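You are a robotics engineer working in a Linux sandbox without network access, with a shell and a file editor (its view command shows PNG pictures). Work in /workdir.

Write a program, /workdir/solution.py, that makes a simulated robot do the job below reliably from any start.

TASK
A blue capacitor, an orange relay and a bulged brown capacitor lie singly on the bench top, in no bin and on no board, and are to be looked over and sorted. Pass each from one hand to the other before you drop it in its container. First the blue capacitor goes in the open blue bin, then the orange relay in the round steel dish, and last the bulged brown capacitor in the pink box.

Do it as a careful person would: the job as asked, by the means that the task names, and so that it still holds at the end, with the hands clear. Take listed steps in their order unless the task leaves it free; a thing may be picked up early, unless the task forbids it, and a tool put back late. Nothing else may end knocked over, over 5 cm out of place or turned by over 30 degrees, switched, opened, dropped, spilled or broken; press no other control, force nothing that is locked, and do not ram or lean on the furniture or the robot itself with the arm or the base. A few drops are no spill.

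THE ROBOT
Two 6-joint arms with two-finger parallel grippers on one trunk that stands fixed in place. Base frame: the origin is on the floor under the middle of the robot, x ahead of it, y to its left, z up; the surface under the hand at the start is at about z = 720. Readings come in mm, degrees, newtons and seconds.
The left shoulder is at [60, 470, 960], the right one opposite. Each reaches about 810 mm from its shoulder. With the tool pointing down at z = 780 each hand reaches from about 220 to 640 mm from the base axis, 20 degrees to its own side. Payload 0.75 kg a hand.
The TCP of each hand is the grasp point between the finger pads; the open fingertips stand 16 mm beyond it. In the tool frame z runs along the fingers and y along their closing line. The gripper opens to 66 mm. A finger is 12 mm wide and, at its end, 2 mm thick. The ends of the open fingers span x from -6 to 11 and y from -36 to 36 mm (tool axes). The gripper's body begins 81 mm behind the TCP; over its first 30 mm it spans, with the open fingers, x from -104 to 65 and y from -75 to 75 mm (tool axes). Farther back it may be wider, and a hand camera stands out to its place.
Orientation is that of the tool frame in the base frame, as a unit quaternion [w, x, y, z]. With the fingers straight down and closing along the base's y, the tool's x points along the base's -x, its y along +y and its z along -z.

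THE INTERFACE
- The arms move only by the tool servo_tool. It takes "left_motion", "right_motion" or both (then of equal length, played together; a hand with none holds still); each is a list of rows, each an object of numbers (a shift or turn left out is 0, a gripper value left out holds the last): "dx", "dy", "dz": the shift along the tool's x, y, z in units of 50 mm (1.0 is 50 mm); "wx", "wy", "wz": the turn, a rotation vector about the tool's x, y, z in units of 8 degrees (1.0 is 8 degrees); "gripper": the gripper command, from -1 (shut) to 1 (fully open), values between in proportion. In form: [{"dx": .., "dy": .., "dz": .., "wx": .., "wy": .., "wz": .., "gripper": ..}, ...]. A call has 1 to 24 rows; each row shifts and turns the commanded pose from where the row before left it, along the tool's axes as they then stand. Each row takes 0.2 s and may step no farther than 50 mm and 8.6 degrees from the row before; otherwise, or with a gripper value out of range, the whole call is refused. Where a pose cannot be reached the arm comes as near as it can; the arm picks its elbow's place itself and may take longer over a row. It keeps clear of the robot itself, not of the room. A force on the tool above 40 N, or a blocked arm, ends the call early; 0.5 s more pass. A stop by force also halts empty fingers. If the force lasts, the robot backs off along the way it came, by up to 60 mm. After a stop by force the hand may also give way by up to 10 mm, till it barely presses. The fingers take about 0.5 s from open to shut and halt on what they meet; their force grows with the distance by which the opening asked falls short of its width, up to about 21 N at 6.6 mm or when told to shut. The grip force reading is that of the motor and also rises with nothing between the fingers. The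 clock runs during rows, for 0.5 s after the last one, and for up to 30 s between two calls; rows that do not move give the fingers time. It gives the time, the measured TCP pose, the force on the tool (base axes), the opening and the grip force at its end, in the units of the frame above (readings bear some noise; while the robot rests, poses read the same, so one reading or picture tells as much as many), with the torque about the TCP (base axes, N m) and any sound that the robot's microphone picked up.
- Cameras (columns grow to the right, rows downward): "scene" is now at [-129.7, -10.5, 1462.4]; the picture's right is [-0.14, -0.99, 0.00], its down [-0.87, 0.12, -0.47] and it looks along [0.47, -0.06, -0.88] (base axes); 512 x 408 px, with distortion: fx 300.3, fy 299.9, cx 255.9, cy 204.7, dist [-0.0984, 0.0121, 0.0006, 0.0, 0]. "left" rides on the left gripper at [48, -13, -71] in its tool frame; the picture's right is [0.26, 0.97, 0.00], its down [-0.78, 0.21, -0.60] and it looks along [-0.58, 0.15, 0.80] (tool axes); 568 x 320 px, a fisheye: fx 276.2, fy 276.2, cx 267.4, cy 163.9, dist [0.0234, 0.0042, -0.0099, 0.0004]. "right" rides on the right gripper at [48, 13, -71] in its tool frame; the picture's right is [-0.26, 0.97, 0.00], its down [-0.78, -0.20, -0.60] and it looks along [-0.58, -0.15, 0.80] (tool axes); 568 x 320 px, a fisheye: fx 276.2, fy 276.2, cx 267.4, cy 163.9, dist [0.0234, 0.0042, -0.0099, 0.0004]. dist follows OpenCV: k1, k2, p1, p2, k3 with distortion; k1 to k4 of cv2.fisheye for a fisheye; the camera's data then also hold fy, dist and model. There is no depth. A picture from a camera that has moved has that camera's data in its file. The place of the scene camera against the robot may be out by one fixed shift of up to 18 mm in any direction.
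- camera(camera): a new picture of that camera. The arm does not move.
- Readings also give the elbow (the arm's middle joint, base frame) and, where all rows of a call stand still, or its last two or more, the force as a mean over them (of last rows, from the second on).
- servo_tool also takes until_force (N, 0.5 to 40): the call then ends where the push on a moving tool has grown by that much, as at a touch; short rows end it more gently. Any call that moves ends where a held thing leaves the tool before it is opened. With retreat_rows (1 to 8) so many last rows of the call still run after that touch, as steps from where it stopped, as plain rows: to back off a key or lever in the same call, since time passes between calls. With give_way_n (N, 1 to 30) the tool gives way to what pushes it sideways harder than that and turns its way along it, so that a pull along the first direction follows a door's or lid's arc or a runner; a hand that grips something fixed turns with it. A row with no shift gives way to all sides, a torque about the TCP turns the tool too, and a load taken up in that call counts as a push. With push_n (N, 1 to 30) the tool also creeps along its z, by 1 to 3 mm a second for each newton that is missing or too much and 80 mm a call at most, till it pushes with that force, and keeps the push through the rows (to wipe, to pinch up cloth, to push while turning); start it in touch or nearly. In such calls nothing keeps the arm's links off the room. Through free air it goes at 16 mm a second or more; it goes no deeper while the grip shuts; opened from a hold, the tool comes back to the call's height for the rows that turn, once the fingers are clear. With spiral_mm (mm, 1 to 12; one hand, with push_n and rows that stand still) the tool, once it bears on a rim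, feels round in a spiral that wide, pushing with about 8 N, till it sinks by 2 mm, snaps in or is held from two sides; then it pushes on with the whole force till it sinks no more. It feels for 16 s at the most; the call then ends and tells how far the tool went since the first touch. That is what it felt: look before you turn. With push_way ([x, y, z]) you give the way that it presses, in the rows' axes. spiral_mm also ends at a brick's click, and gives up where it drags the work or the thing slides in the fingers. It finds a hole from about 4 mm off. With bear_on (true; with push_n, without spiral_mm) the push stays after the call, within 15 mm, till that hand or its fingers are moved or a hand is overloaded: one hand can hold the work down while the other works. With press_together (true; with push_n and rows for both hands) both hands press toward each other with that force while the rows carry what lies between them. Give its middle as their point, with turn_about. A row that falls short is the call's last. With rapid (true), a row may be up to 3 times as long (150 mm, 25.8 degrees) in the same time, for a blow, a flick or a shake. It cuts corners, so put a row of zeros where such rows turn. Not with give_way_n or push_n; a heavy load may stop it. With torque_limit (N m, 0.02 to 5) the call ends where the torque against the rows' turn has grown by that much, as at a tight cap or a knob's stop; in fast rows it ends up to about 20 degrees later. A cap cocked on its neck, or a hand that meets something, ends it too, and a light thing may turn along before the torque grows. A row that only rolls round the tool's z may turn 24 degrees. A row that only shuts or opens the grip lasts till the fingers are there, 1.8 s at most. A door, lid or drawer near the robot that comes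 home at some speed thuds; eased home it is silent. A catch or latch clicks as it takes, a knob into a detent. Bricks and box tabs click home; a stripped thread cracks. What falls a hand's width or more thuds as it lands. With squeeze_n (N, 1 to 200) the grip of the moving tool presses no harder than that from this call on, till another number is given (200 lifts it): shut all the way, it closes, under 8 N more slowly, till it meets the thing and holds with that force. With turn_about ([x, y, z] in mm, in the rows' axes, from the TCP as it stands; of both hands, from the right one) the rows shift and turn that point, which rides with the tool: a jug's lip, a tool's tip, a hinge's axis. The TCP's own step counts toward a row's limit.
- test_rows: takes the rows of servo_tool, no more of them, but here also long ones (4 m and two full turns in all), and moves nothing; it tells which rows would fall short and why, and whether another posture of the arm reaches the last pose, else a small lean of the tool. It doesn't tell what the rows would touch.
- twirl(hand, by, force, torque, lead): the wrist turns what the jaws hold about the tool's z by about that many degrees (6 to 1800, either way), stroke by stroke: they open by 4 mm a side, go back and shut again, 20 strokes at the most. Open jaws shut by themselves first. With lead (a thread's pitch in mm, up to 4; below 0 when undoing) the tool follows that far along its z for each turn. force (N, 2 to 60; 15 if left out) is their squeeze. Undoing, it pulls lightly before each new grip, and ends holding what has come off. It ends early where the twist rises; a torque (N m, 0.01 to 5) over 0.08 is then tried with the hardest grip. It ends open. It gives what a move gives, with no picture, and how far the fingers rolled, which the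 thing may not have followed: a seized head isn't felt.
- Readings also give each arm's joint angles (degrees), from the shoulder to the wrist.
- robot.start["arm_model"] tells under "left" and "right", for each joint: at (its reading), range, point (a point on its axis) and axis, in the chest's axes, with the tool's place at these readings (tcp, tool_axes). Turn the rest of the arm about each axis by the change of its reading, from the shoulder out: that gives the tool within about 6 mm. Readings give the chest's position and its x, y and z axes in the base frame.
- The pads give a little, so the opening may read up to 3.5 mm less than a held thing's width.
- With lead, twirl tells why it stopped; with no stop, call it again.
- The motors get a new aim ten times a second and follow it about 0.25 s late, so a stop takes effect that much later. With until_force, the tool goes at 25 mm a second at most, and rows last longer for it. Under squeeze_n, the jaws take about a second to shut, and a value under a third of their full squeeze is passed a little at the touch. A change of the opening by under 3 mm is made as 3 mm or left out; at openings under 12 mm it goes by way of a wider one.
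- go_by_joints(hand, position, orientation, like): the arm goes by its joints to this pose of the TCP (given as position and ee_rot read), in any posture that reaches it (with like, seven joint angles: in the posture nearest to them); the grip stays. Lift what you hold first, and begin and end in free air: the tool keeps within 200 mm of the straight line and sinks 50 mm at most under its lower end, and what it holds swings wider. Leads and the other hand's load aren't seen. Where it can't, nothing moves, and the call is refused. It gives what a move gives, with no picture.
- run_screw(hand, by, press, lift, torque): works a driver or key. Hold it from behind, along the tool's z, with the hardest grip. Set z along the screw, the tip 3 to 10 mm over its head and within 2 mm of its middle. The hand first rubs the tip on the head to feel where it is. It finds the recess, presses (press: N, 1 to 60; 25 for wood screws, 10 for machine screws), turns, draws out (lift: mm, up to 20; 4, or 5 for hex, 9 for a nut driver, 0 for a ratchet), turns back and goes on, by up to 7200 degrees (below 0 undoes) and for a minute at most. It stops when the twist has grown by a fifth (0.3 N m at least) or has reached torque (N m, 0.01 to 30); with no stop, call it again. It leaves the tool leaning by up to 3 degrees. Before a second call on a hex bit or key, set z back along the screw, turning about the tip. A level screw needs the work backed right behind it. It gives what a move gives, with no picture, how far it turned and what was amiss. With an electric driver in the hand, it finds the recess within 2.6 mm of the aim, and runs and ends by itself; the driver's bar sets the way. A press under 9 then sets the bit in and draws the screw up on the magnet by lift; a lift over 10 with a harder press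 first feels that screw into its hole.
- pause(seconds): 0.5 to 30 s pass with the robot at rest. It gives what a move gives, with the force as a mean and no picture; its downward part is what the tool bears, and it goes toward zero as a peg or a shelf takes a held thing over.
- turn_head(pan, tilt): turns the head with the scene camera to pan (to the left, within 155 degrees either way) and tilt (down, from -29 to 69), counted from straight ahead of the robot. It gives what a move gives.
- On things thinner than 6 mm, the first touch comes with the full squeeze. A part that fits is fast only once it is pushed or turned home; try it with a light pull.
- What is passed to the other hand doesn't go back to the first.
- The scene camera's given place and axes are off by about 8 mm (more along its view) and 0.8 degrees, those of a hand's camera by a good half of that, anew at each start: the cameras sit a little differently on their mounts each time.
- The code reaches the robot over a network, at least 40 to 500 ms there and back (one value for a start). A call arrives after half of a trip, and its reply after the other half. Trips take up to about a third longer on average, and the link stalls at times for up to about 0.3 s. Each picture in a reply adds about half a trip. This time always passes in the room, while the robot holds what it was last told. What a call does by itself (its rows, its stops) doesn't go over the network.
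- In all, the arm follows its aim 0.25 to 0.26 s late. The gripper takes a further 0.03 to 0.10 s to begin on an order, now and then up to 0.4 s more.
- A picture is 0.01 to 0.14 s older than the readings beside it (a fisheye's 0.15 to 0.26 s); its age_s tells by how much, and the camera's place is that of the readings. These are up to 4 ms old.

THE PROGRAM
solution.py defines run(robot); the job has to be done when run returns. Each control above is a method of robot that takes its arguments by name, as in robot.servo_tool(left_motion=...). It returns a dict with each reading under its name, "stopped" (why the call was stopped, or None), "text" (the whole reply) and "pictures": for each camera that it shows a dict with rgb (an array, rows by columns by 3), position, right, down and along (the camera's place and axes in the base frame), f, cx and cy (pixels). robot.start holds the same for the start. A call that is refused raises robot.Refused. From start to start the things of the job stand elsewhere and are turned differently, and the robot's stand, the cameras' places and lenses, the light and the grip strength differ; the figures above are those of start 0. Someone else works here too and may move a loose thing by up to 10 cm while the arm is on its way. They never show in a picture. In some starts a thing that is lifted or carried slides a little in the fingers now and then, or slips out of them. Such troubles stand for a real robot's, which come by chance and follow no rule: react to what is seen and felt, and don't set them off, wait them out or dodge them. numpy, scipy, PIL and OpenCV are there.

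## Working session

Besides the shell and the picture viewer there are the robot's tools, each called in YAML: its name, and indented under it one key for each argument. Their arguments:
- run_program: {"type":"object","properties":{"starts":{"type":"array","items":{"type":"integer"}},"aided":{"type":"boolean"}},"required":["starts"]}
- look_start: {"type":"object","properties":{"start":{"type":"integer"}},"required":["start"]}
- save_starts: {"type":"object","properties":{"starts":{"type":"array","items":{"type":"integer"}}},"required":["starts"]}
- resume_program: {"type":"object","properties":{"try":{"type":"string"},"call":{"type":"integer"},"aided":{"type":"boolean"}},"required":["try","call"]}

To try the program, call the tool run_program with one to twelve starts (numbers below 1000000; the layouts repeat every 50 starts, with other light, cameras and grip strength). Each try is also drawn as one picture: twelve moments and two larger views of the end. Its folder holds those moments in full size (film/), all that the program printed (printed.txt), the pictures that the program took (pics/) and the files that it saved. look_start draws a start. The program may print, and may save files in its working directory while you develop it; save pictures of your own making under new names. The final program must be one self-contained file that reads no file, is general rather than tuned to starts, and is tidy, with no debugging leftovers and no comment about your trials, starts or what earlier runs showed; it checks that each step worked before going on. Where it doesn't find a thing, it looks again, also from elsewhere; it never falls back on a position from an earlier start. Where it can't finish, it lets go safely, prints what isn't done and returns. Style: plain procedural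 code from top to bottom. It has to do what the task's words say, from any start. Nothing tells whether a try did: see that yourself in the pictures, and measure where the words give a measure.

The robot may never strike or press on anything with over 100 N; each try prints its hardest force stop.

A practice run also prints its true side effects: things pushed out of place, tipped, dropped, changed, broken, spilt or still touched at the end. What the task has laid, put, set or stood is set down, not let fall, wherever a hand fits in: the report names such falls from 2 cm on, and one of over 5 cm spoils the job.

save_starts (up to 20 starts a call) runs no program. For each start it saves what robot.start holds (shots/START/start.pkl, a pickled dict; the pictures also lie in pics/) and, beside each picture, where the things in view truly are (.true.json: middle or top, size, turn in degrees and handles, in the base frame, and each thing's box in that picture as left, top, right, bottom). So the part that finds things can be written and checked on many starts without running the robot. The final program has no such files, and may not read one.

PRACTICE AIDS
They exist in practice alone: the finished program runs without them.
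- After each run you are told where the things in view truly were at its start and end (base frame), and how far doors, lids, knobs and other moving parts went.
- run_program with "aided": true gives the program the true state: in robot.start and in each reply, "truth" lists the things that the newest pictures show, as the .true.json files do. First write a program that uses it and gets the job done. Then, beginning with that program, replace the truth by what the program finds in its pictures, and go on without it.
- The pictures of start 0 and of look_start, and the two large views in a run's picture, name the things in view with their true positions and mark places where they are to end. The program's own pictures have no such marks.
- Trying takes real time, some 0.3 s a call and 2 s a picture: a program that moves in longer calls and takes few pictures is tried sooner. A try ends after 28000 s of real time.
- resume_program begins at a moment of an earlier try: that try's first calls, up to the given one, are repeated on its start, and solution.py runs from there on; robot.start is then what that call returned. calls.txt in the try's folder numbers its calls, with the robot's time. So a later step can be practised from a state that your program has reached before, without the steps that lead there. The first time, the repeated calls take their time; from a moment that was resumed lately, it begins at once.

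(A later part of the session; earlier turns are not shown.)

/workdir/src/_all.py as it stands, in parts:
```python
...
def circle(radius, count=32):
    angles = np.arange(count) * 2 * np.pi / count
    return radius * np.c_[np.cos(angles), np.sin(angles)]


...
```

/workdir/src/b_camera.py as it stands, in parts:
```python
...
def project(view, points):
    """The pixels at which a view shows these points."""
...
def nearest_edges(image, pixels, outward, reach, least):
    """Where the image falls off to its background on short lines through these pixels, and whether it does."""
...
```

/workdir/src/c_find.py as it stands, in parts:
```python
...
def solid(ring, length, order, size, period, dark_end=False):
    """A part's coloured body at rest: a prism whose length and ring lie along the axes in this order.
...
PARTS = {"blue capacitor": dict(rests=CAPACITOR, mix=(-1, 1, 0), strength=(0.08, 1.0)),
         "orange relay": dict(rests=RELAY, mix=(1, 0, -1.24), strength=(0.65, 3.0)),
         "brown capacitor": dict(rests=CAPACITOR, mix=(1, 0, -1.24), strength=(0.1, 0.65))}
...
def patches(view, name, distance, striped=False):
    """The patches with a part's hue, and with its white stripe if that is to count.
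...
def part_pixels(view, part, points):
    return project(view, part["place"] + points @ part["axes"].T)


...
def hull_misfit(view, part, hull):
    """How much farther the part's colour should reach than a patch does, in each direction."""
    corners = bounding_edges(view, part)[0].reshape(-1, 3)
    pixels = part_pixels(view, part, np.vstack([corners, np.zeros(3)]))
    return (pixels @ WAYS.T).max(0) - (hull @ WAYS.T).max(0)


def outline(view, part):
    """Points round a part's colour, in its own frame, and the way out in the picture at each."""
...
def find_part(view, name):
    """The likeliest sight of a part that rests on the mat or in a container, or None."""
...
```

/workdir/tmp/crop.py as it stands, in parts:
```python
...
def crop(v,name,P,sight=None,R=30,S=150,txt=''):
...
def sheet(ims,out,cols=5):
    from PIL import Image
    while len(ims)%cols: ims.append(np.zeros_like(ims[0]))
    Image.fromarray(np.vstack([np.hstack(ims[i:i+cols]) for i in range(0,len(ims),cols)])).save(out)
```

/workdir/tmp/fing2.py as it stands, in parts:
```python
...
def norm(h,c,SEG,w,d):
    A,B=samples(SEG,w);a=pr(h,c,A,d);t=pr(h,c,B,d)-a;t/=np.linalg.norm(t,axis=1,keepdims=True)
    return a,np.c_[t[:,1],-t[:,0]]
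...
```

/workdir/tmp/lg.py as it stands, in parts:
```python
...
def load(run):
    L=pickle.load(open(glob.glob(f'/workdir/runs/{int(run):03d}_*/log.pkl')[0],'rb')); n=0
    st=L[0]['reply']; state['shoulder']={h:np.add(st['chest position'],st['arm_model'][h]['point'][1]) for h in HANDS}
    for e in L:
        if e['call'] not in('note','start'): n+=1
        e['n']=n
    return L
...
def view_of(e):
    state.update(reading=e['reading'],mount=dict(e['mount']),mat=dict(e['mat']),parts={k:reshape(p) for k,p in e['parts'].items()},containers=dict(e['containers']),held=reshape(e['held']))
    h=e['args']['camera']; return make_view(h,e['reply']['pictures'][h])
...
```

```bash
cd /workdir; cat src/d_job.py; cat src/z_debug.py
```

```text
# ---------------------------------------------------------------- looking round

def pose_over(hand, place, z):
    """A pose above a place with the camera on the shoulder's side, or None out of reach."""
    toward = place - state["shoulder"][hand]
    axes = leaned_to_reach(hand, [at_height(place, z)], facing(np.arctan2(toward[1], toward[0])))
    return None if axes is None else (at_height(place, z), axes)


def viewpoints(hand, place):
    """Poses to look from: above the place where a thing was last seen, then all over this hand's side."""
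    side = SIDE[hand]
    poses = [] if place is None else [pose_over(hand, place, z) for z in (TRAVEL_Z + 20, SURVEY_Z)]
    poses += [(np.array([x, side * y, SURVEY_Z]), facing(-side * np.radians(angle)))
              for x, y, angle in ((250, 110, 0), (330, 200, 90), (250, -20, 0), (400, 100, 0), (250, 330, 0), (280, 40, 90))]
    return [pose for pose in poses if pose and reachable(hand, *pose)]


def search(name, hands):
    """Looks from one place after another until a thing is seen."""
    known = {**state["parts"], **state["containers"]}.get(name)
    for hand in hands:
        park(OTHER[hand])
        for pose in viewpoints(hand, known and known["place"]):
            travel(hand, *pose)
            if name in note_things(look(hand)):
                return True
    return False


# ---------------------------------------------------------------- picking up

def hand_points(width):
    """Points on the fingers, the camera and the front of the gripper's body, in the tool frame."""
    camera = level_grid((30.0, -25.0), (69.0, 26.0), 12.5, -58.0)
    bar = level_grid((-30.0, -75.0), (31.0, 76.0), 15, -81.0)
    mount = level_grid((-104.0, -30.0), (-30.0, 31.0), 15, -81.0)
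    return np.vstack([points.reshape(-1, 3) for points in (finger_points(width), camera, bar, mount)])


def room_round(points, name):
    """The least gap from these points to the containers, the other parts and the robot's own platform."""
    gaps = [np.hypot(np.maximum(points[:, 0] - PLATFORM[0], 0), np.maximum(points[:, 2] - PLATFORM[1], 0)) - 2]
    for container in state["containers"]:
        gaps.append(np.hypot(outside_rim(container, points) + 5, np.maximum(points[:, 2] - RIM_Z + 5, 0)) - 5)
    for other, part in state["parts"].items():
        if other != name:
            gaps.append(np.linalg.norm(points - part["place"], axis=1) - 17)
    return np.min(gaps)


def width_along(part, direction):
    return np.abs(direction @ part["axes"]) @ part["shape"]["size"]


def yaw_of(part):
    return np.arctan2(part["axes"][1, 0], part["axes"][0, 0])


def grasp_pose(part, grasp):
    """The fingertips' pose for a grasp: square to the part, past its middle and just off what it rests on."""
    quarters = np.round((grasp["yaw"] - yaw_of(part)) / (np.pi / 2))
    axes = facing(yaw_of(part) + quarters * np.pi / 2) @ turn([0, grasp["tilt"], 0])
    depth = min(part["shape"]["size"][2] / 2 - 2.5 - 5 * abs(np.sin(grasp["tilt"])), 7)
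    tip = part["place"] + axes[:, 2] * depth / np.cos(grasp["tilt"])
    return at_height(tip, max(tip[2], BENCH_Z - 8)), axes


def room_for(name, grasp, tip, axes):
    """The least gap round the open hand, at a pose and on its way down to it."""
    points = tip + (hand_points(grasp["width"] + grasp["spare"]) - TIP) @ axes.T
    return min(room_round(points - back * axes[:, 2], name) for back in (0, 25))


def grasps(hand, name):
    """The grasps within reach that keep clear of everything else, the best first."""
    part = state["parts"][name]
    found = []
    for quarter, tilt, spare in product(range(4), np.radians(np.arange(-30, 31, 6)), (18, 11)):
        width = part["shape"]["size"][1 - quarter % 2]
        grasp = dict(yaw=yaw_of(part) + quarter * np.pi / 2, tilt=tilt, width=width, spare=spare)
        tip, axes = grasp_pose(part, grasp)
        if reachable(hand, tip, axes) and reachable(hand, tip - 100 * axes[:, 2], axes):
            room = room_for(name, grasp, tip, axes)
            awkward = 9 * abs(tilt) + 3 * (quarter % 2) + 0.4 * (18 - spare) + 0.5 * abs(posture(hand, tip, axes)[5])
            if room > -2:
                found.append(dict(grasp, room=room, cost=awkward - min(room, 14)))
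    return sorted(found, key=lambda grasp: grasp["cost"])


def choose_grasp(hand, name):
    return next(iter(grasps(hand, name)), None)


def choose_nudge(hand, name):
    """A grasp whose open fingers can slide the part along their closing line toward the middle, or None."""
    part = state["parts"][name]
    found = []
    for grasp in grasps(hand, name):
        tip, axes = grasp_pose(part, grasp)
        for longest in (70, 45):
            way = axes[:, 1] * np.clip(axes[:, 1] @ (MIDDLE - part["place"]), -longest, longest)
            room = min(room_for(name, grasp, tip + share * way, axes) for share in (0.25, 0.5, 0.75, 1))
            if np.linalg.norm(way) > 25 and room > 0 and reachable(hand, tip + way, axes):
                found.append(dict(grasp, way=way, cost=grasp["cost"] - min(room, 14) - 0.3 * np.linalg.norm(way)))
    return min(found, key=lambda grasp: grasp["cost"], default=None)


def hover(hand, name, choose):
    """Hangs the hand over a part, lined up for a grasp that a look from there bears out; gives that grasp."""
    for _ in range(6):
        grasp = choose(hand, name)
        if grasp is None:
            return None
        tip, axes = grasp_pose(state["parts"][name], grasp)
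        travel(hand, tip - 75 * axes[:, 2], axes)
        if name not in note_things(look(hand)):
            if not search(name, [hand]):
                return None
            continue
        grasp = choose(hand, name)
        if grasp:
            new_tip, new_axes = grasp_pose(state["parts"][name], grasp)
            if apart(new_tip, tip) < 15 and np.linalg.norm(turn_between(axes, new_axes)) < np.radians(15):
                return grasp
    return None


def descend(hand, name, grasp):
    """Lowers the open fingers round a part in steps, looking at each whether it is still where it was."""
    tip, axes = grasp_pose(state["parts"][name], grasp)
    for height, leeway in ((50, 12), (18, 8)):
        if not settle(hand, tip - height * axes[:, 2], axes, within=2.5, stride=15.0, tries=3):
            return False
        part = find_part(look(hand), name)
        if part is None:
            return False
        state["parts"][name] = part
        if apart(grasp_pose(part, grasp)[0], tip) > leeway or width_along(part, axes[:, 1]) > grasp["width"] + 8:
            return False
        tip, axes = grasp_pose(part, grasp)
    return settle(hand, tip, axes, within=2, stride=10.0, tries=3)


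def note_held(hand, part):
    """Remembers how a part sits in the fingers that have just shut on it."""
    tip, axes = tool_pose(hand)
    state["held"] = dict(part, place=axes.T @ (part["place"] - tip) * [1, 0, 1], axes=axes.T @ part["axes"])


def held_part(hand):
    tip, axes = tool_pose(hand)
    held = state["held"]
    return dict(held, place=tip + axes @ held["place"], axes=axes @ held["axes"])


def straddle(hand, name, choose):
    """Gets the open fingers down on either side of a part; gives the grasp, or None."""
    park(OTHER[hand])
    for _ in range(4):
        grasp = hover(hand, name, choose)
        if grasp is None:
            return None
        grip(hand, grasp["width"] + grasp["spare"])
        if descend(hand, name, grasp):
            return grasp
        withdraw(hand)
    return None


def withdraw(hand):
    rise(hand)
    grip(hand, WIDE)


def pick(hand, name):
    """Picks a part up; gives the grasp, or None."""
    grasp = straddle(hand, name, choose_grasp)
    if grasp is None:
        return None
    grip(hand, 0)
    if holding(hand) and abs(opening(hand) + 1.5 - grasp["width"]) < 7:
        note_held(hand, state["parts"][name])
        rise(hand)
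        return grasp if holding(hand) else None
    grip(hand, grasp["width"] + grasp["spare"])
    withdraw(hand)
    return None


def nudge(hand, name):
    """Slides a part toward the other hand without taking hold of it."""
    grasp = straddle(hand, name, choose_nudge)
    if grasp:
        tip, axes = grasp_pose(state["parts"][name], grasp)
        move(hand, tip + grasp["way"] + 2 * UP, axes, stride=6.0)
        move(hand, tool_pose(hand)[0] - 4 * unit(grasp["way"]), axes)
        state["parts"][name]["place"] = state["parts"][name]["place"] + grasp["way"]
        withdraw(hand)


# ---------------------------------------------------------------- passing

def passing_axes(giver, tilt, swivel):
    """The two hands' axes face to face, dipping a little, with the fingers crossed and the taker's camera below."""
    frames = []
    for hand in (giver, OTHER[giver]):
        along = turn([SIDE[hand] * np.radians(12), 0, 0]) @ [0, -SIDE[hand], 0]
        closing = -SIDE[hand] * UP if hand == giver else [SIDE[hand], 0, 0]
        frames.append(turn(swivel * UP) @ tool_axes(along, np.array(closing)))
    return frames[0] @ turn([0, tilt, 0]), frames[1]


def free_spot(name, near):
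    """A place on the mat, close to this one, that is well away from the containers and the other parts."""
    spots = (near + level_grid((0.0, -60.0), (41.0, 61.0), 20, 0.0)).reshape(-1, 3)
    spots = [spot for spot in spots if container_at(spot) is None] or [near]
    return max(spots, key=lambda spot: min(room_round(spot[None], name), 60) - 0.3 * apart(spot, near))


def hand_over(giver, name, grasp):
    """Passes the held part to the other hand, which feels its way in by its camera."""
    taker = OTHER[giver]
    middle = at_height(free_spot(name, MIDDLE), PASSING_Z)
    for swivel in np.radians([0, 10, -10, 20, -20, 30, -30]):
        giver_axes, axes = passing_axes(giver, grasp["tilt"], swivel)
        if reachable(giver, middle, giver_axes) and all(reachable(taker, middle - back * axes[:, 2], axes) for back in (0, 120)):
            break
    else:
        return False
    move(taker, middle - 150 * axes[:, 2] + 40 * UP, axes)
    move(giver, middle + 25 * UP, giver_axes)
    if not (holding(giver) and settle(giver, middle, giver_axes, within=5)):
        return False
    for _ in range(3):
        part = reach_in(taker, name, axes)
        if part:
            grip(taker, 0)
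            if holding(taker) and abs(opening(taker) + 2 - width_along(part, axes[:, 1])) < 8:
                note_held(taker, part)
                grip(giver, WIDE)
                draw_back(giver)
                return True
            grip(taker, WIDE)
        draw_back(taker)
        if not holding(giver):
            break
    return False


def reach_in(taker, name, axes):
    """Brings the open fingers round the part in the other hand; gives that part as last seen, or None."""
    part = held_part(OTHER[taker])
    for back in (80, 40, 15):
        if not (settle(taker, part["place"] - back * axes[:, 2], axes, within=3) and holding(OTHER[taker])):
            return None
        part = find_held(look(taker), name, part)
        if part is None:
            return None
    arrived = settle(taker, part["place"] + 7 * axes[:, 2], axes, stride=12.0, tries=3)
    return part if arrived and holding(OTHER[taker]) else None


def draw_back(hand):
    tip, axes = tool_pose(hand)
    move(hand, tip - 80 * axes[:, 2], axes)


# ---------------------------------------------------------------- putting down

def placing_pose(hand, place, floor):
    """The pose that holds the part just above a floor, with the fingers centred over this place at rim height."""
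    toward = place - state["shoulder"][hand]
    level = facing(np.arctan2(toward[1], toward[0]))
    axes = leaned_to_reach(hand, [at_height(place, z) for z in (floor + 8, TRAVEL_Z)], level, most=24)
    if axes is None:
        return None
    below = 0.0
    if state["held"]:
        held = state["held"]
        below = width_along(held, axes[2]) / 2 - axes[2] @ held["place"]
    tip_z = floor + 7 + max(below, 0)
    return at_height(place, RIM_Z - 10) + axes[:, 2] * (tip_z - RIM_Z + 10) / axes[2, 2], axes


def release(hand, name, tip, axes):
    """Lowers the held part to a pose, opens the fingers just enough and draws them out."""
    arrived = settle(hand, tip, axes, within=2, stride=12.0, tries=2)
    if holding(hand):
        state["parts"][name] = held_part(hand)
        if arrived or tool_pose(hand)[0][2] < tip[2] + 10:
            grip(hand, opening(hand) + 10)
            withdraw(hand)
            state["held"] = None
            return True
    rise(hand)
    return False


def put_in(hand, name, container):
    """Carries the held part over its container, looks until it is centred there, and sets it in."""
    park(OTHER[hand])
    height = 110
    for _ in range(10):
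        place = state["containers"][container]["place"]
        pose = placing_pose(hand, place, FLOOR_Z)
        if pose is None or not holding(hand):
            return False
        tip, axes = pose
        travel(hand, tip - height * axes[:, 2], axes)
        settle(hand, tip - height * axes[:, 2], axes, within=2.5)
        if container not in note_things(look(hand)):
            height = 110
            if not (holding(hand) and search(container, [hand])):
                return False
            continue
        shift = apart(state["containers"][container]["place"], place)
        if height == 110 or shift > 6:
            height = 52 if shift < 25 else 110
            continue
        pose = placing_pose(hand, state["containers"][container]["place"], FLOOR_Z)
        if pose and holding(hand):
            settle(hand, pose[0] - height * pose[1][:, 2], pose[1], within=2)
            if release(hand, name, *pose):
                return True
        height = 110
    return False


def set_down(hand, name):
    """Lays the held part on a free spot of the mat that both hands can reach."""
    park(OTHER[hand])
    travel(hand, *viewpoints(hand, None)[0])
    note_things(look(hand))
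    pose = placing_pose(hand, free_spot(name, MIDDLE), BENCH_Z - 3)
    if pose:
        tip, axes = pose
        travel(hand, tip - 60 * axes[:, 2], axes)
        release(hand, name, tip, axes)


# ---------------------------------------------------------------- the job

def sort_part(name, container):
    """Passes a part to the hand nearer its container and sets it in; tells whether it was seen to lie there."""
    if container not in state["containers"] and not search(container, HANDS):
        return False
    taker = min(HANDS, key=lambda hand: apart(state["containers"][container]["place"], state["shoulder"][hand]))
    giver, passed = OTHER[taker], False
    for attempt in range(9):
        # Once it has been passed, a part that gets away is the second hand's to pick up.
        hand = taker if passed else giver
        if (attempt or name not in state["parts"]) and not search(name, (hand, OTHER[hand])):
            return False
        if passed and container_at(state["parts"][name]["place"]) == container:
            return True
        if attempt and not choose_grasp(hand, name):
            nudge(OTHER[hand], name)
            continue
        grasp = pick(hand, name)
        if grasp and not passed:
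            passed = hand_over(giver, name, grasp)
        if grasp and passed:
            put_in(taker, name, container)
        empty_hands(name)
    return False


def empty_hands(name):
    """Sets down a part that is still held, and opens both hands."""
    for hand in HANDS:
        if state["held"] and holding(hand):
            set_down(hand, name)
    state["held"] = None
    for hand in HANDS:
        if opening(hand) < WIDE - 5:
            withdraw(hand)


def begin(robot):
    start = robot.start
    state.update(robot=robot, reading=start, held=None, parts={}, containers={}, mount={}, mat={},
                 aim={}, sag={}, shoulder={})
    for hand in HANDS:
        state["shoulder"][hand] = np.add(start["chest position"], start["arm_model"][hand]["point"][1])
        state["aim"][hand] = tool_pose(hand)
        state["sag"][hand] = JOINT_SAG.copy()
        measure_mount(hand, start["pictures"][hand])
    for hand in HANDS:
        park(hand)
    for hand in HANDS:
        park(OTHER[hand])
        travel(hand, *viewpoints(hand, None)[0])
        note_things(look(hand))


def run(robot):
    begin(robot)
    jobs = list(JOBS)
    while jobs and sort_part(*jobs[0]):
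        print("The %s is in the %s." % jobs.pop(0))
    for job in jobs:
        print("Not done: the %s is not known to be in the %s." % job)
    for hand in HANDS:
        park(hand)


# ---- practice only
import pickle, time, traceback, functools
np.set_printoptions(precision=1, suppress=True, linewidth=170)
LOG = []
STACK = []
def _tap(robot):
    class Tap:
        start = robot.start
        Refused = robot.Refused
        def __getattr__(self, name):
            f = getattr(robot, name)
            def g(**k):
                if len(LOG) > 2500: raise RuntimeError('too many calls')
                try:
                    r = f(**k)
                except robot.Refused as e:
                    print('REFUSED', name, STACK, str(e)[:150]); raise
                LOG.append(dict(call=name, args=k, reply=r, reading=state.get('reading'), stack=list(STACK), mount=dict(state.get('mount', {})),
                                mat=dict(state.get('mat', {})), parts={n: {k: v for k, v in p.items()} for n, p in state.get('parts', {}).items()},
                                containers=dict(state.get('containers', {})), held=state.get('held')))
                if r.get('stopped'): print('STOP', ncalls(), STACK, r['stopped'][:110])
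                return r
            return g
    LOG.append(dict(call='start', reply=robot.start))
    return Tap()
def ncalls(): return sum(e['call'] not in ('note', 'start') for e in LOG)
def _wrap(name, loud):
    f = globals()[name]
    def g(*a, **k):
        STACK.append(name)
        try:
            r = f(*a, **k)
        finally:
            STACK.pop()
        LOG.append(dict(call='note', name=name, args=[x for x in a if not (isinstance(x, dict) and 'rgb' in x) and not callable(x)], result=r, stack=list(STACK)))
        if loud and not r: print('FAILED', name, [x for x in a if isinstance(x, str)], ncalls())
        return r
    globals()[name] = g
for _n in ('search', 'hover', 'descend', 'pick', 'hand_over', 'reach_in', 'release', 'put_in', 'settle', 'move', 'find_held'): _wrap(_n, True)
for _n in ('set_down', 'park', 'find_part', 'find_container', 'choose_grasp', 'choose_nudge', 'nudge', 'sort_part'): _wrap(_n, False)
_run = run
def run(robot):
    try:
        _run(_tap(robot))
    except Exception:
        traceback.print_exc()
    finally:
        print('calls', ncalls(), 't', state['reading']['t'])
        pickle.dump(LOG, open('log.pkl', 'wb'))
```

```bash
cd /workdir; for f in lg pv cv hv; do echo "--- $f"; cat tmp/$f.py; done; ls tmp; ls runs/011_start3 | head; cat src/dbg.py
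```

```text
--- lg
import pickle,sys,glob,numpy as np,cv2
exec(open('/workdir/src/_all.py').read()); exec(open('/workdir/tmp/crop.py').read())
np.set_printoptions(precision=1,suppress=True,linewidth=190)
def load(run):
    L=pickle.load(open(glob.glob(f'/workdir/runs/{int(run):03d}_*/log.pkl')[0],'rb')); n=0
    st=L[0]['reply']; state['shoulder']={h:np.add(st['chest position'],st['arm_model'][h]['point'][1]) for h in HANDS}
    for e in L:
        if e['call'] not in('note','start'): n+=1
        e['n']=n
    return L
def reshape(p):
    if not p: return p
    for s in CAPACITOR+RELAY:
        if np.array_equal(s['size'],p['shape']['size']): return dict(p,shape=s)
def view_of(e):
    state.update(reading=e['reading'],mount=dict(e['mount']),mat=dict(e['mat']),parts={k:reshape(p) for k,p in e['parts'].items()},containers=dict(e['containers']),held=reshape(e['held']))
    h=e['args']['camera']; return make_view(h,e['reply']['pictures'][h])
def yawof(A): return np.degrees(np.arctan2(A[1,0],A[0,0]))
def fmt(r):
    if isinstance(r,dict):
        if 'seen' in r: return f"{r['place'][:2]} y{np.degrees(r['yaw']):.0f} {r['score']:.2f}/{r['seen']:.2f}"
        if 'shape' in r: return f"{r['place']} y{yawof(r['axes']):.0f} {r['shape']['size'].astype(int)} s{r['share']:.2f} m{r['misfit']:.1f} L{r.get('level',0):.2f}"
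        if 'spare' in r: return f"y{np.degrees(r.get('yaw',0)):.0f} t{np.degrees(r['tilt']):.0f} w{r['width']:.0f}+{r['spare']} room{r['room']:.0f}"
    return str(r)
def show(L,a,b,only=None):
    for e in L:
        if not a<=e['n']<=b or e['call']=='start': continue
        if e['call']=='note':
            if e['name'] in('move','settle','park') and (e['result'] or e['name']=='park'): continue
            if e['name'] in('find_part','find_container') and (not e['result'] or (only and e['args'][0] not in only)): continue
            print('     ',e['name'],[x for x in e['args'] if isinstance(x,str)],fmt(e['result']))
        elif e['call']=='camera': print(e['n'],'look',e['args']['camera'],e['stack'][-1:])
        else:
            h=e['args'].get('hand') or list(e['args'])[0].split('_')[0]; state['reading']=e['reply']; rows=e['args'].get(h+'_motion',[{}])
            print(e['n'],h[0],'grip' if 'gripper' in rows[0] else len(rows),tool_pose(h)[0],'o%.1f'%opening(h),np.array(e['reply'][h+'_wrist_force']).round().astype(int),[x for x in e['stack'] if x!='move'][-2:],e['reply']['stopped'] or '')
if __name__=='__main__':
    show(load(sys.argv[1]),int(sys.argv[2]),int(sys.argv[3]),sys.argv[4:] or None)
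--- pv
# usage: run cols scale calls...  -> whole pictures
exec(open('/workdir/tmp/lg.py').read().split("if __name__")[0])
sys.path.insert(0,'/workdir/tmp'); from mont import mont
L=load(sys.argv[1]); ims=[]
for e in L:
    if e['call']=='camera' and (str(e['n']) in sys.argv[4:] or sys.argv[4]=='all'):
        im=list(e['reply']['pictures'].values())[0]['rgb'].copy(); cv2.putText(im,f"{e['n']} {e['args']['camera'][0]} {e['stack'][-1:]}",(20,18),0,.6,(255,255,0),2); ims.append(im)
mont(ims,'/workdir/tmp/b.png',int(sys.argv[2]),float(sys.argv[3]))
--- cv
# usage: run name calls...  -> crops with refit
exec(open('/workdir/tmp/lg.py').read().split("if __name__")[0])
L=load(sys.argv[1]); name=[n for n in PARTS if n.startswith(sys.argv[2])][0]; ims=[]
for e in L:
    if e['call']=='camera' and str(e['n']) in sys.argv[3:]:
        v=view_of(e); P=state['parts'][name]['place']; k=find_part(v,name); print(e['n'],fmt(k))
        ims.append(crop(v,name,P,k,R=32,S=250,txt=str(e['n'])))
sheet(ims,'/workdir/tmp/a.png',3)
--- hv
# usage: run [calls...] -> handover crops with refit
exec(open('/workdir/tmp/lg.py').read().split("if __name__")[0])
ims=[]
for run in sys.argv[1].split(','):
  L=load(run)
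  for i,e in enumerate(L):
    if e['call']=='camera' and e['stack'][-1:]==['reach_in'] and (len(sys.argv)<3 or str(e['n']) in sys.argv[2:]):
        v=view_of(e); name,exp=L[i+1]['args']; exp=reshape(exp); k=find_held(v,name,exp); print(run,e['n'],exp['place'],'->',fmt(k), np.degrees(turn_between(exp['axes'],k['axes'])) if k else '')
        u=np.int32(project(v,exp['place'])); 
        if not k: print('   hue',v['red'][u[1],u[0]],v['blue'][u[1],u[0]],v['light'][u[1],u[0]],e['mat'])
        ims.append(crop(v,name,exp['place'],k,R=32,S=125,txt=f"{run}:{e['n']}"))
sheet(ims,'/workdir/tmp/a.png',6)
a.png
b.png
col.py
crop.py
cv.py
f1.py
f2.py
f3.py
fing.py
fing2.py
geo.py
head.py
hv.py
k1.py
lay.py
lg.py
m0.png
m12.png
m18.png
m6.png
mont.py
pv.py
seg.pkl
sets.pkl
summ.py
t1.py
t10.py
t2.py
t3.py
t4.py
t5.py
t6.py
t7.py
t8.py
t9.py
calls.txt
film
film.png
log.pkl
pics
printed.txt
solution.py

import pickle, time
np.set_printoptions(precision=1, suppress=True, linewidth=170)
LOG = []
def tap(robot):
    class Tap:
        start = robot.start
        Refused = robot.Refused
        def __getattr__(self, name):
            f = getattr(robot, name)
            def g(**k):
                r = f(**k)
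                LOG.append(dict(call=name, args=k, reply=r, reading=state.get('reading'), tag=state.get('tag'), mount=dict(state.get('mount', {}))))
                return r
            return g
    LOG.append(dict(call='start', reply=robot.start))
    return Tap()
def save():
    pickle.dump(LOG, open('log.pkl', 'wb'))
def truth(name):
    for e in LOG[::-1]:
        for t in e['reply'].get('truth', []):
            if t['name'] == name: return t
```

```bash
cd /workdir; python - <<'E'
import re
s=open('tmp/lg.py').read()
s=s.replace("""L=pickle.load(open(glob.glob(f'/workdir/runs/{int(run):03d}_*/log.pkl')[0],'rb')); n=0""","""r,_,st=str(run).partition('.'); L=pickle.load(open(glob.glob(f'/workdir/runs/{int(r):03d}_start{st or "*"}/log.pkl')[0],'rb')); n=0""")
open('tmp/lg.py','w').write(s)
E
cat runs/011_start3/printed.txt; python tmp/lg.py 11.3 95 135 "brown capacitor"
```

```text
The blue capacitor is in the blue bin.
The orange relay is in the steel dish.
FAILED hover ['left', 'brown capacitor'] 111
FAILED pick ['left', 'brown capacitor'] 111
FAILED hover ['right', 'brown capacitor'] 117
FAILED hover ['right', 'brown capacitor'] 123
FAILED hover ['right', 'brown capacitor'] 129
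FAILED hover ['right', 'brown capacitor'] 135
FAILED hover ['right', 'brown capacitor'] 141
FAILED hover ['right', 'brown capacitor'] 147
FAILED hover ['right', 'brown capacitor'] 153
STOP 173 ['sort_part', 'pick', 'descend', 'settle', 'move'] stopped in row 2 (left hand): the force on the tool passed its limit at 40 N (the readings are from after the 
FAILED move ['left'] 173
FAILED settle ['left'] 173
FAILED descend ['left', 'brown capacitor'] 173
FAILED settle ['left'] 185
FAILED descend ['left', 'brown capacitor'] 185
FAILED settle ['left'] 197
FAILED descend ['left', 'brown capacitor'] 197
FAILED settle ['left'] 211
FAILED descend ['left', 'brown capacitor'] 211
FAILED pick ['left', 'brown capacitor'] 213
Not done: the brown capacitor is not known to be in the pink box.
calls 215 t 328.4
95 r grip [473.9 -70.3 739.8] o37.9 [1 0 0] ['put_in', 'release'] 
96 r 6 [473.4 -69.2 821.6] o37.9 [-2 -2 -9] ['put_in', 'release'] 
97 r grip [473.7 -69.1 822.2] o66.0 [ 6  6 -7] ['put_in', 'release'] 
      release ['right', 'orange relay'] True
      put_in ['right', 'orange relay', 'steel dish'] True
98 r 2 [474.5 -69.4 843.6] o66.0 [-3 -2 -8] ['sort_part', 'search'] 
99 look right ['search']
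      find_part ['brown capacitor'] [574.7  82.8 729. ] y-3 [28 18 18] s0.50 m3.1 L0.63
      search ['orange relay'] True
      sort_part ['orange relay', 'steel dish'] True
100 r 12 [ 298.3 -370.5  940.2] o66.0 [13  7  0] ['pick', 'park'] 
101 r 1 [ 298.9 -370.5  939.8] o66.0 [-10  -4  -5] ['pick', 'park'] 
      choose_grasp ['left', 'brown capacitor'] y-3 t-24 w18+18 room58
102 l 13 [530.4  85.9 824.8] o66.0 [-14  14   2] ['pick', 'hover'] 
103 l 3 [547.8  85.4 792.8] o66.0 [-17  14   5] ['pick', 'hover'] 
104 look left ['hover']
105 l 4 [529.3  88.  815.6] o66.0 [ 17 -15  -7] ['hover', 'search'] 
106 l 6 [578.3  81.8 854.6] o66.0 [-24  17  -2] ['hover', 'search'] 
107 look left ['search']
108 l 4 [576.3  83.8 929.6] o66.0 [ 28 -19   2] ['hover', 'search'] 
109 look left ['search']
110 l 11 [251.6 107.4 946.3] o66.0 [  8 -13   0] ['hover', 'search'] 
111 look left ['search']
      find_part ['brown capacitor'] [598.   67.9 729. ] y6 [28 18 18] s0.83 m1.8 L0.53
      search ['brown capacitor'] True
      choose_grasp ['left', 'brown capacitor'] None
      hover ['left', 'brown capacitor'] None
      pick ['left', 'brown capacitor'] None
112 l 12 [595.3  67.4 842.2] o66.0 [-23  17   0] ['sort_part', 'search'] 
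113 look left ['search']
114 l 12 [253.6 108.3 937.5] o66.0 [  8 -14  -2] ['sort_part', 'search'] 
115 look left ['search']
      find_part ['brown capacitor'] [598.7  66.7 729. ] y-1 [28 18 18] s0.89 m1.8 L0.57
      search ['brown capacitor'] True
      choose_grasp ['left', 'brown capacitor'] None
116 l 9 [299.9 370.1 940.9] o66.0 [12 -6  0] ['nudge', 'park'] 
117 l 1 [301.4 369.7 940.8] o66.0 [ 3 -2  5] ['nudge', 'park'] 
      choose_nudge ['right', 'brown capacitor'] None
      hover ['right', 'brown capacitor'] None
      nudge ['right', 'brown capacitor'] None
118 l 14 [598.4  69.3 844.9] o66.0 [-22  17   0] ['sort_part', 'search'] 
119 look left ['search']
120 l 12 [251.1 106.6 936.3] o66.0 [  8 -14  -1] ['sort_part', 'search'] 
121 look left ['search']
      find_part ['brown capacitor'] [600.3  67.7 729. ] y5 [28 18 18] s0.70 m2.5 L0.56
      search ['brown capacitor'] True
      choose_grasp ['left', 'brown capacitor'] None
122 l 9 [298.4 371.4 937.4] o66.0 [12 -6  1] ['nudge', 'park'] 
123 l 1 [299.3 370.8 937.6] o66.0 [ 0  1 -1] ['nudge', 'park'] 
      choose_nudge ['right', 'brown capacitor'] None
      hover ['right', 'brown capacitor'] None
      nudge ['right', 'brown capacitor'] None
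124 l 14 [599.4  67.5 844.3] o66.0 [-23  17   0] ['sort_part', 'search'] 
125 look left ['search']
126 l 12 [251.3 109.3 936.6] o66.0 [  8 -14  -2] ['sort_part', 'search'] 
127 look left ['search']
      find_part ['brown capacitor'] [601.2  66.1 729. ] y-2 [28 18 18] s0.80 m2.2 L0.56
      search ['brown capacitor'] True
      choose_grasp ['left', 'brown capacitor'] None
128 l 9 [300.  366.9 936.4] o66.0 [12 -4  1] ['nudge', 'park'] 
129 l 1 [300.6 369.3 936.3] o66.0 [ 2 -2 -4] ['nudge', 'park'] 
      choose_nudge ['right', 'brown capacitor'] None
      hover ['right', 'brown capacitor'] None
      nudge ['right', 'brown capacitor'] None
130 l 14 [601.4  68.1 846. ] o66.0 [-22  17   0] ['sort_part', 'search'] 
131 look left ['search']
132 l 12 [248.6 111.8 936.7] o66.0 [  8 -13  -2] ['sort_part', 'search'] 
133 look left ['search']
      find_part ['brown capacitor'] [598.9  66.9 729. ] y-0 [28 18 18] s0.92 m1.7 L0.56
      search ['brown capacitor'] True
      choose_grasp ['left', 'brown capacitor'] None
134 l 9 [300.7 368.5 937.8] o66.0 [10 -6 -3] ['nudge', 'park'] 
135 l 1 [300.5 368.6 937.7] o66.0 [ 5 -4  1] ['nudge', 'park'] 
      choose_nudge ['right', 'brown capacitor'] None
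      hover ['right', 'brown capacitor'] None
      nudge ['right', 'brown capacitor'] None
```

```bash
cd /workdir; python tmp/lg.py 11.3 0 99 "brown capacitor" | grep -B1 -E "find_part" | grep -v '^--' | head -60; python tmp/pv.py 11.3 2 1.0 99 104 111 115 ; python tmp/lg.py 11.3 150 215 "brown capacitor" | grep -E "find_part|look|stopped|choose"
```

```text
6 look left []
      find_part ['brown capacitor'] [597.5  67.6 729. ] y-1 [28 18 18] s0.97 m1.8 L0.57
10 look right []
      find_part ['brown capacitor'] [304.  -16.4 734. ] y-7 [18 18 28] s0.56 m2.3 L0.28
99 look right ['search']
      find_part ['brown capacitor'] [574.7  82.8 729. ] y-3 [28 18 18] s0.50 m3.1 L0.63
151 look left ['search']
      find_part ['brown capacitor'] [595.6  68.1 729. ] y-4 [28 18 18] s0.92 m1.6 L0.56
      choose_grasp ['left', 'brown capacitor'] None
      choose_nudge ['right', 'brown capacitor'] None
155 look left ['search']
157 look left ['search']
159 look left ['search']
      find_part ['brown capacitor'] [304.2 -11.1 728.9] y-1 [28 18 18] s0.77 m2.1 L0.23
      choose_grasp ['left', 'brown capacitor'] y-1 t0 w18+18 room34
      choose_grasp ['left', 'brown capacitor'] y-1 t0 w18+18 room34
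162 look left ['hover']
      find_part ['brown capacitor'] [306.6  -5.9 717.2] y-0 [28 18 18] s0.95 m0.3 L0.31
      choose_grasp ['left', 'brown capacitor'] y-0 t0 w18+18 room26
167 look left ['descend']
      find_part ['brown capacitor'] [306.1  -5.4 720.3] y-0 [28 18 18] s0.91 m0.2 L0.31
170 look left ['descend']
      find_part ['brown capacitor'] [306.4  -4.8 720.8] y-0 [28 18 18] s0.83 m0.5 L0.36
173 l 2 [306.5  -6.5 722.5] o34.8 [ 3 -5  5] ['descend', 'settle'] stopped in row 2 (left hand): the force on the tool passed its limit at 40 N (the readings are from after the stop); the commanded pose is now the measured one
      choose_grasp ['left', 'brown capacitor'] y-0 t0 w18+18 room25
177 look left ['hover']
      find_part ['brown capacitor'] [306.3  -6.5 717.7] y-0 [28 18 18] s0.98 m0.3 L0.32
      choose_grasp ['left', 'brown capacitor'] y-0 t0 w18+18 room27
180 look left ['descend']
      find_part ['brown capacitor'] [305.7  -5.4 720.7] y-0 [28 18 18] s0.91 m0.3 L0.30
182 look left ['descend']
      find_part ['brown capacitor'] [306.2  -5.1 722.2] y-1 [28 18 18] s0.81 m0.4 L0.35
      choose_grasp ['left', 'brown capacitor'] y-1 t0 w18+18 room26
189 look left ['hover']
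      find_part ['brown capacitor'] [305.1  -6.4 718.5] y0 [28 18 18] s0.98 m0.4 L0.31
      choose_grasp ['left', 'brown capacitor'] y0 t0 w18+18 room27
192 look left ['descend']
      find_part ['brown capacitor'] [305.5  -5.8 721.1] y0 [28 18 18] s0.89 m0.2 L0.31
194 look left ['descend']
      find_part ['brown capacitor'] [307.   -4.9 721. ] y-0 [28 18 18] s0.80 m0.3 L0.36
      choose_grasp ['left', 'brown capacitor'] y-0 t0 w18+18 room25
201 look left ['hover']
      find_part ['brown capacitor'] [305.8  -6.4 719. ] y0 [28 18 18] s1.00 m0.3 L0.32
      choose_grasp ['left', 'brown capacitor'] y0 t0 w18+18 room27
206 look left ['descend']
      find_part ['brown capacitor'] [305.7  -5.6 721.2] y0 [28 18 18] s0.89 m0.2 L0.31
208 look left ['descend']
      find_part ['brown capacitor'] [306.2  -5.1 721.6] y0 [28 18 18] s0.80 m0.3 L0.36
```

View /workdir/tmp/b.png

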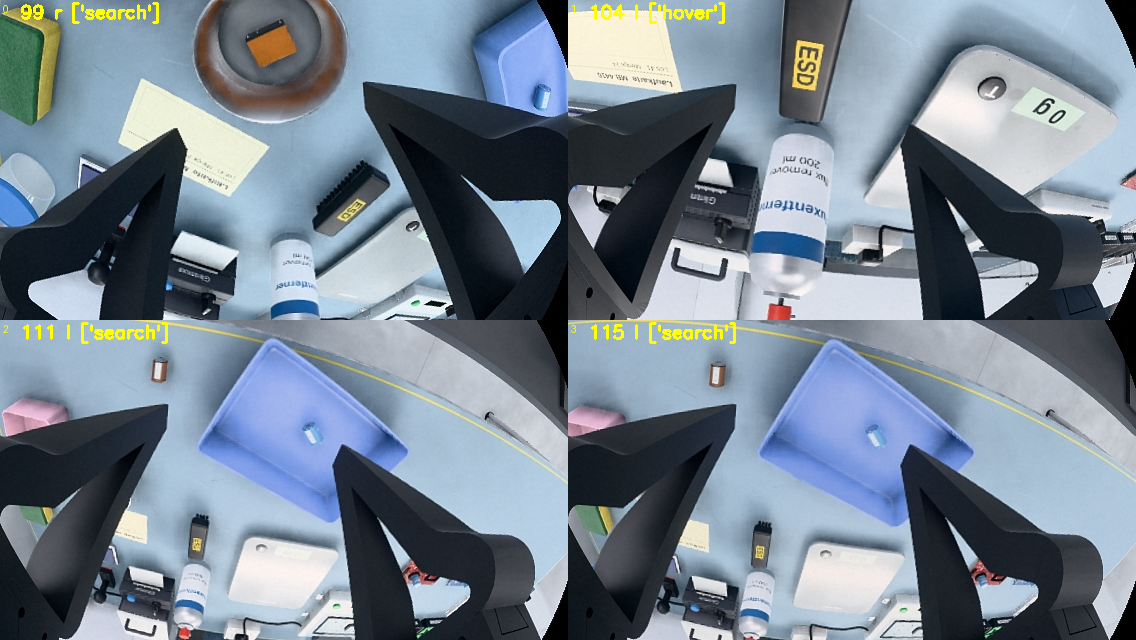

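```bash
cd /workdir; cat tmp/crop.py; python tmp/cv.py 11.3 br 159 162 167 170 177 182; python tmp/lg.py 11.3 0 80 "blue capacitor" "orange relay"| grep -E "find_part|look|grip"; python tmp/lg.py 11.3 170 175
```

```text
import numpy as np,cv2
def crop(v,name,P,sight=None,R=30,S=150,txt=''):
    u=project(v,np.array(P,float)); d=np.linalg.norm(P-v['eye']); r=R*v['f']/d; k=S/(2*r)
    M=np.array([[k,0,S/2-k*u[0]],[0,k,S/2-k*u[1]]])
    im=cv2.warpAffine(v['rgb'],M,(S,S),flags=cv2.INTER_CUBIC); im2=im.copy()
    m=cv2.warpAffine(np.uint8(coloured(v,name)),M,(S,S),flags=cv2.INTER_NEAREST)
    cv2.drawContours(im2,cv2.findContours(m,cv2.RETR_LIST,cv2.CHAIN_APPROX_NONE)[0],-1,(255,0,255),1)
    for p in patches(v,name,d if P[2]>800 else v["eye"][2]-720, P[2]<=800 and 'cap' in name):
        cv2.polylines(im2,[np.int32(p['hull']@M[:,:2].T+M[:,2])],True,(255,255,0),1)
        if np.linalg.norm(p['hull'].mean(0)-u)<r: txt+=' L%.2f'%p['level']
    if sight:
        pts,_=outline(v,sight)
        for q in project(v,sight['place']+pts@sight['axes'].T)@M[:,:2].T+M[:,2]: cv2.circle(im2,tuple(np.int32(q)),1,(255,0,0),-1)
        txt+=' m%.1f s%.1f'%(sight['misfit'],sight['share'])
    o=np.hstack([im,im2]); cv2.putText(o,txt,(2,11),0,.4,(255,255,255),1); return o
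def sheet(ims,out,cols=5):
    from PIL import Image
    while len(ims)%cols: ims.append(np.zeros_like(ims[0]))
    Image.fromarray(np.vstack([np.hstack(ims[i:i+cols]) for i in range(0,len(ims),cols)])).save(out)
159 [304.2 -11.1 728.9] y-1 [28 18 18] s0.77 m2.1 L0.23
162 [306.6  -5.9 717.2] y-0 [28 18 18] s0.95 m0.3 L0.31
167 [306.1  -5.4 720.3] y-0 [28 18 18] s0.91 m0.2 L0.31
170 [306.4  -4.8 720.8] y-0 [28 18 18] s0.83 m0.5 L0.36
177 [306.3  -6.5 717.7] y-0 [28 18 18] s0.98 m0.3 L0.32
182 [306.2  -5.1 722.2] y-1 [28 18 18] s0.81 m0.4 L0.35
6 look left []
      find_part ['blue capacitor'] [ 326.9 -123.3  729. ] y-1 [28 18 18] s1.00 m0.7 L0.15
10 look right []
      find_part ['blue capacitor'] [ 321.7 -122.9  729. ] y-0 [28 18 18] s0.98 m0.4 L0.22
      find_part ['orange relay'] [366.2 -71.9 727.5] y-152 [24 29 15] s0.76 m1.7 L1.08
13 look right ['hover']
      find_part ['blue capacitor'] [ 325.7 -117.4  725.4] y-1 [28 18 18] s0.89 m0.4 L0.25
14 r grip [ 320.7 -126.3  794.1] o36.0 [-1  1  5] ['sort_part', 'pick'] 
16 look right ['descend']
      find_part ['blue capacitor'] [ 325.2 -117.3  728.7] y-2 [28 18 18] s0.94 m0.4 L0.24
19 look right ['descend']
      find_part ['blue capacitor'] [ 326.4 -116.8  728. ] y-2 [28 18 18] s0.94 m0.3 L0.21
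21 r grip [ 326.7 -116.5  721.3] o16.3 [ -9 -12   5] ['sort_part', 'pick'] 
30 look left ['reach_in']
32 look left ['reach_in']
34 look left ['reach_in']
36 l grip [348.8 -15.9 862.5] o27.1 [-4  7  5] ['sort_part', 'hand_over'] 
37 r grip [355.4   1.3 868.9] o66.0 [-1 -1 -1] ['sort_part', 'hand_over'] 
44 look left ['put_in']
47 look left ['put_in']
51 l grip [346.  179.  735.7] o37.2 [ 3 -3 -1] ['put_in', 'release'] 
53 l grip [344.4 179.6 823.9] o66.0 [ 2 -1 -9] ['put_in', 'release'] 
55 look left ['search']
      find_part ['blue capacitor'] [337.3 190.5 732.9] y35 [28 18 18] s0.48 m2.2 L0.20
58 look left ['hover']
      find_part ['orange relay'] [365.8 -62.6 730.5] y27 [24 29 15] s0.81 m1.0 L1.06
59 l grip [359.  -61.5 797.2] o42.0 [-10  17   2] ['sort_part', 'pick'] 
61 look left ['descend']
      find_part ['orange relay'] [363.8 -60.4 737.7] y30 [24 29 15] s0.82 m1.6 L1.17
65 look left ['descend']
      find_part ['orange relay'] [367.5 -63.1 728.1] y-150 [24 29 15] s0.65 m0.7 L1.08
68 l grip [367.6 -64.2 724.4] o22.8 [-10  18   5] ['sort_part', 'pick'] 
75 look right ['reach_in']
77 look right ['reach_in']
79 look right ['reach_in']
170 look left ['descend']
      find_part ['brown capacitor'] [306.4  -4.8 720.8] y-0 [28 18 18] s0.83 m0.5 L0.36
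171 l 4 [306.4  -6.3 722.3] o35.0 [-4  4 14] ['descend', 'settle'] 
172 l 2 [306.4  -6.7 722.3] o34.3 [-15  22  20] ['descend', 'settle'] 
173 l 2 [306.5  -6.5 722.5] o34.8 [ 3 -5  5] ['descend', 'settle'] stopped in row 2 (left hand): the force on the tool passed its limit at 40 N (the readings are from after the stop); the commanded pose is now the measured one
      move ['left'] False
      settle ['left'] False
      descend ['left', 'brown capacitor'] False
174 l 7 [307.6  -9.3 818.7] o32.9 [ 1  0 -8] ['sort_part', 'pick'] 
175 l grip [307.   -9.8 819.6] o65.8 [ 4 -6 -7] ['sort_part', 'pick'] 
      choose_grasp ['left', 'brown capacitor'] y-0 t0 w18+18 room25
```

View /workdir/tmp/a.png

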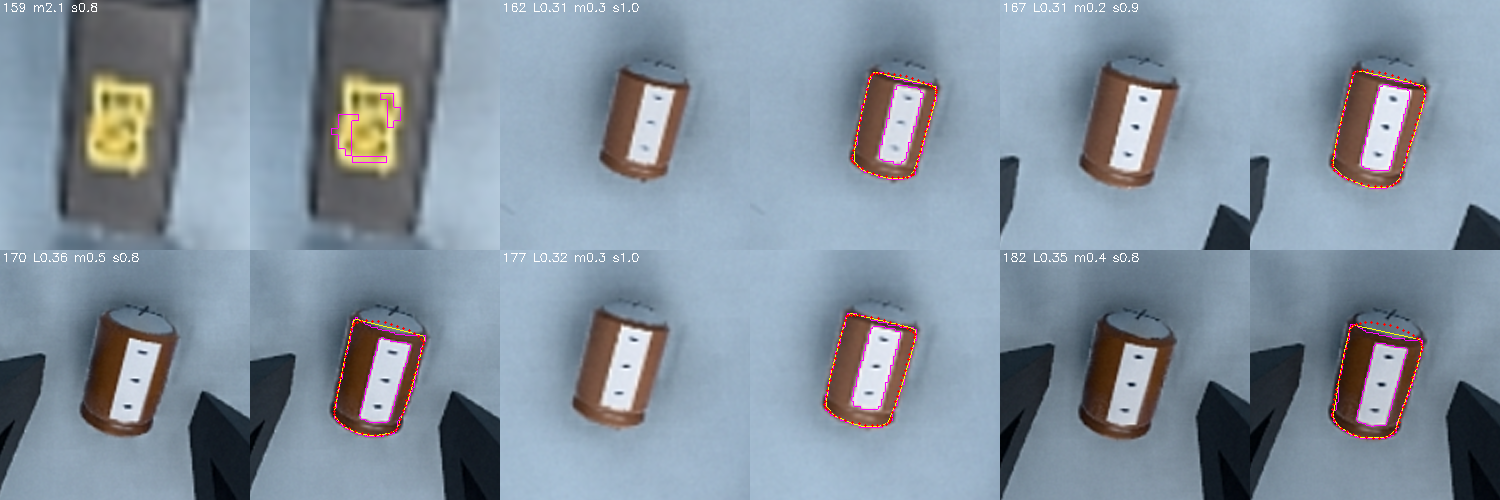

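```bash
cd /workdir; ls shots | head -40 | tr '\n' ' '; python - <<'E'
import json,glob,collections
S=collections.defaultdict(list)
for f in sorted(glob.glob('shots/*/pics/*scene*.true.json')+glob.glob('shots/*/*scene*.true.json')):
    d=json.load(open(f))
    d=d if isinstance(d,list) else d.get('things',d)
    for t in d:
        if any(k in t['name'] for k in('capacitor','relay')): S[t['name']].append((f.split('/')[1],t))
for n,l in S.items():
    print(n,len(l)); print(collections.Counter(str([round(x,1) for x in t['size']]) for s,t in l)); print(l[0])
E
```

```text
0 1 10 11 12 13 14 15 16 17 18 19 2 20 21 22 23 24 25 26 27 28 29 3 4 5 6 7 8 9 blue capacitor 30
Counter({'[18.0, 18.0, 28.0]': 30})
('0', {'name': 'blue capacitor', 'centre': [326.0, -110.0, 729.0], 'size': [18.0, 18.0, 28.0], 'yaw': -90.0, 'tilt': 90, 'foot_top_z': [718.0, 740.0], 'box': [274, 173, 282, 183]})
orange relay 30
Counter({'[29.0, 15.0, 24.0]': 30})
('0', {'name': 'orange relay', 'centre': [370.0, -56.0, 727.0], 'size': [29.0, 15.0, 24.0], 'yaw': -60.0, 'tilt': 90, 'foot_top_z': [720.0, 735.0], 'box': [251, 161, 263, 173]})
bulged brown capacitor 30
Counter({'[18.0, 18.0, 28.0]': 30})
('0', {'name': 'bulged brown capacitor', 'centre': [306.0, 0.0, 729.0], 'size': [18.0, 18.0, 28.0], 'yaw': -90.0, 'tilt': 90, 'foot_top_z': [718.0, 740.0], 'box': [237, 183, 244, 193]})
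```

```bash
cd /workdir; cat > tmp/sz.py <<'E'
exec(open('/workdir/tmp/lg.py').read().split("if __name__")[0])
L=load(sys.argv[1]); name=[n for n in PARTS if n.startswith(sys.argv[2])][0]; z=float(sys.argv[3]); ims=[]
for e in L:
    if e['call']=='camera' and str(e['n']) in sys.argv[4:]:
        v=view_of(e); k=find_part(v,name)
        p=min(patches(v,name,v['eye'][2]-720,True),key=lambda p:np.linalg.norm(p['hull'].mean(0)-project(v,k['place'])))
        def mk(c): return dict(k,shape=solid(circle(c[0]),c[1],(0,1,2),(28,18,18),180),place=np.r_[c[2:4],z])
        c=np.r_[8.5,23,k['place'][:2]]
        c=least_squares(lambda c:hull_misfit(v,mk(c),p['hull']),c).x
        for it in range(3):
            pts,out=outline(v,mk(c)); c0=c.copy()
            pix=lambda c: part_pixels(v,mk(c),pts*[c[1]/c0[1],c[0]/c0[0],c[0]/c0[0]])
            edge,found=nearest_edges(p['image'],pix(c),out,3,0.12)
            c=least_squares(lambda c:((pix(c)-edge)*out).sum(1)[found],c,loss='cauchy',f_scale=.7).x
        print(e['n'],np.round(c,2).tolist(),k['place'])
        ims.append(crop(v,name,mk(c)['place'],mk(c),R=24,S=250,txt=str(e['n'])))
sheet(ims,'/workdir/tmp/a.png',3)
E
python tmp/sz.py 11.3 br 731.3 162 167 170 177 180 182;  python tmp/sz.py 11.3 bl 728.5 13 16 19; cp tmp/a.png tmp/b.png; python tmp/sz.py 11.13 bl 729 13 16 19
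```

```text
162 [8.16, 21.39, 302.49, -6.84] [306.6  -5.9 717.2]
167 [8.22, 21.08, 302.65, -6.11] [306.1  -5.4 720.3]
170 [7.96, 22.42, 301.18, -5.75] [306.4  -4.8 720.8]
177 [8.16, 21.77, 302.64, -6.93] [306.3  -6.5 717.7]
180 [8.21, 21.12, 302.28, -6.26] [305.7  -5.4 720.7]
182 [8.05, 21.64, 301.8, -5.81] [306.2  -5.1 722.2]
13 [8.38, 24.62, 324.77, -117.46] [ 325.7 -117.4  725.4]
16 [8.84, 23.87, 325.34, -117.33] [ 325.2 -117.3  728.7]
19 [8.75, 23.87, 326.12, -116.72] [ 326.4 -116.8  728. ]
13 [8.4, 24.24, 276.46, -161.4] [ 279.3 -161.5  723.4]
16 [8.86, 22.33, 275.65, -162.12] [ 276.  -162.3  727.1]
```

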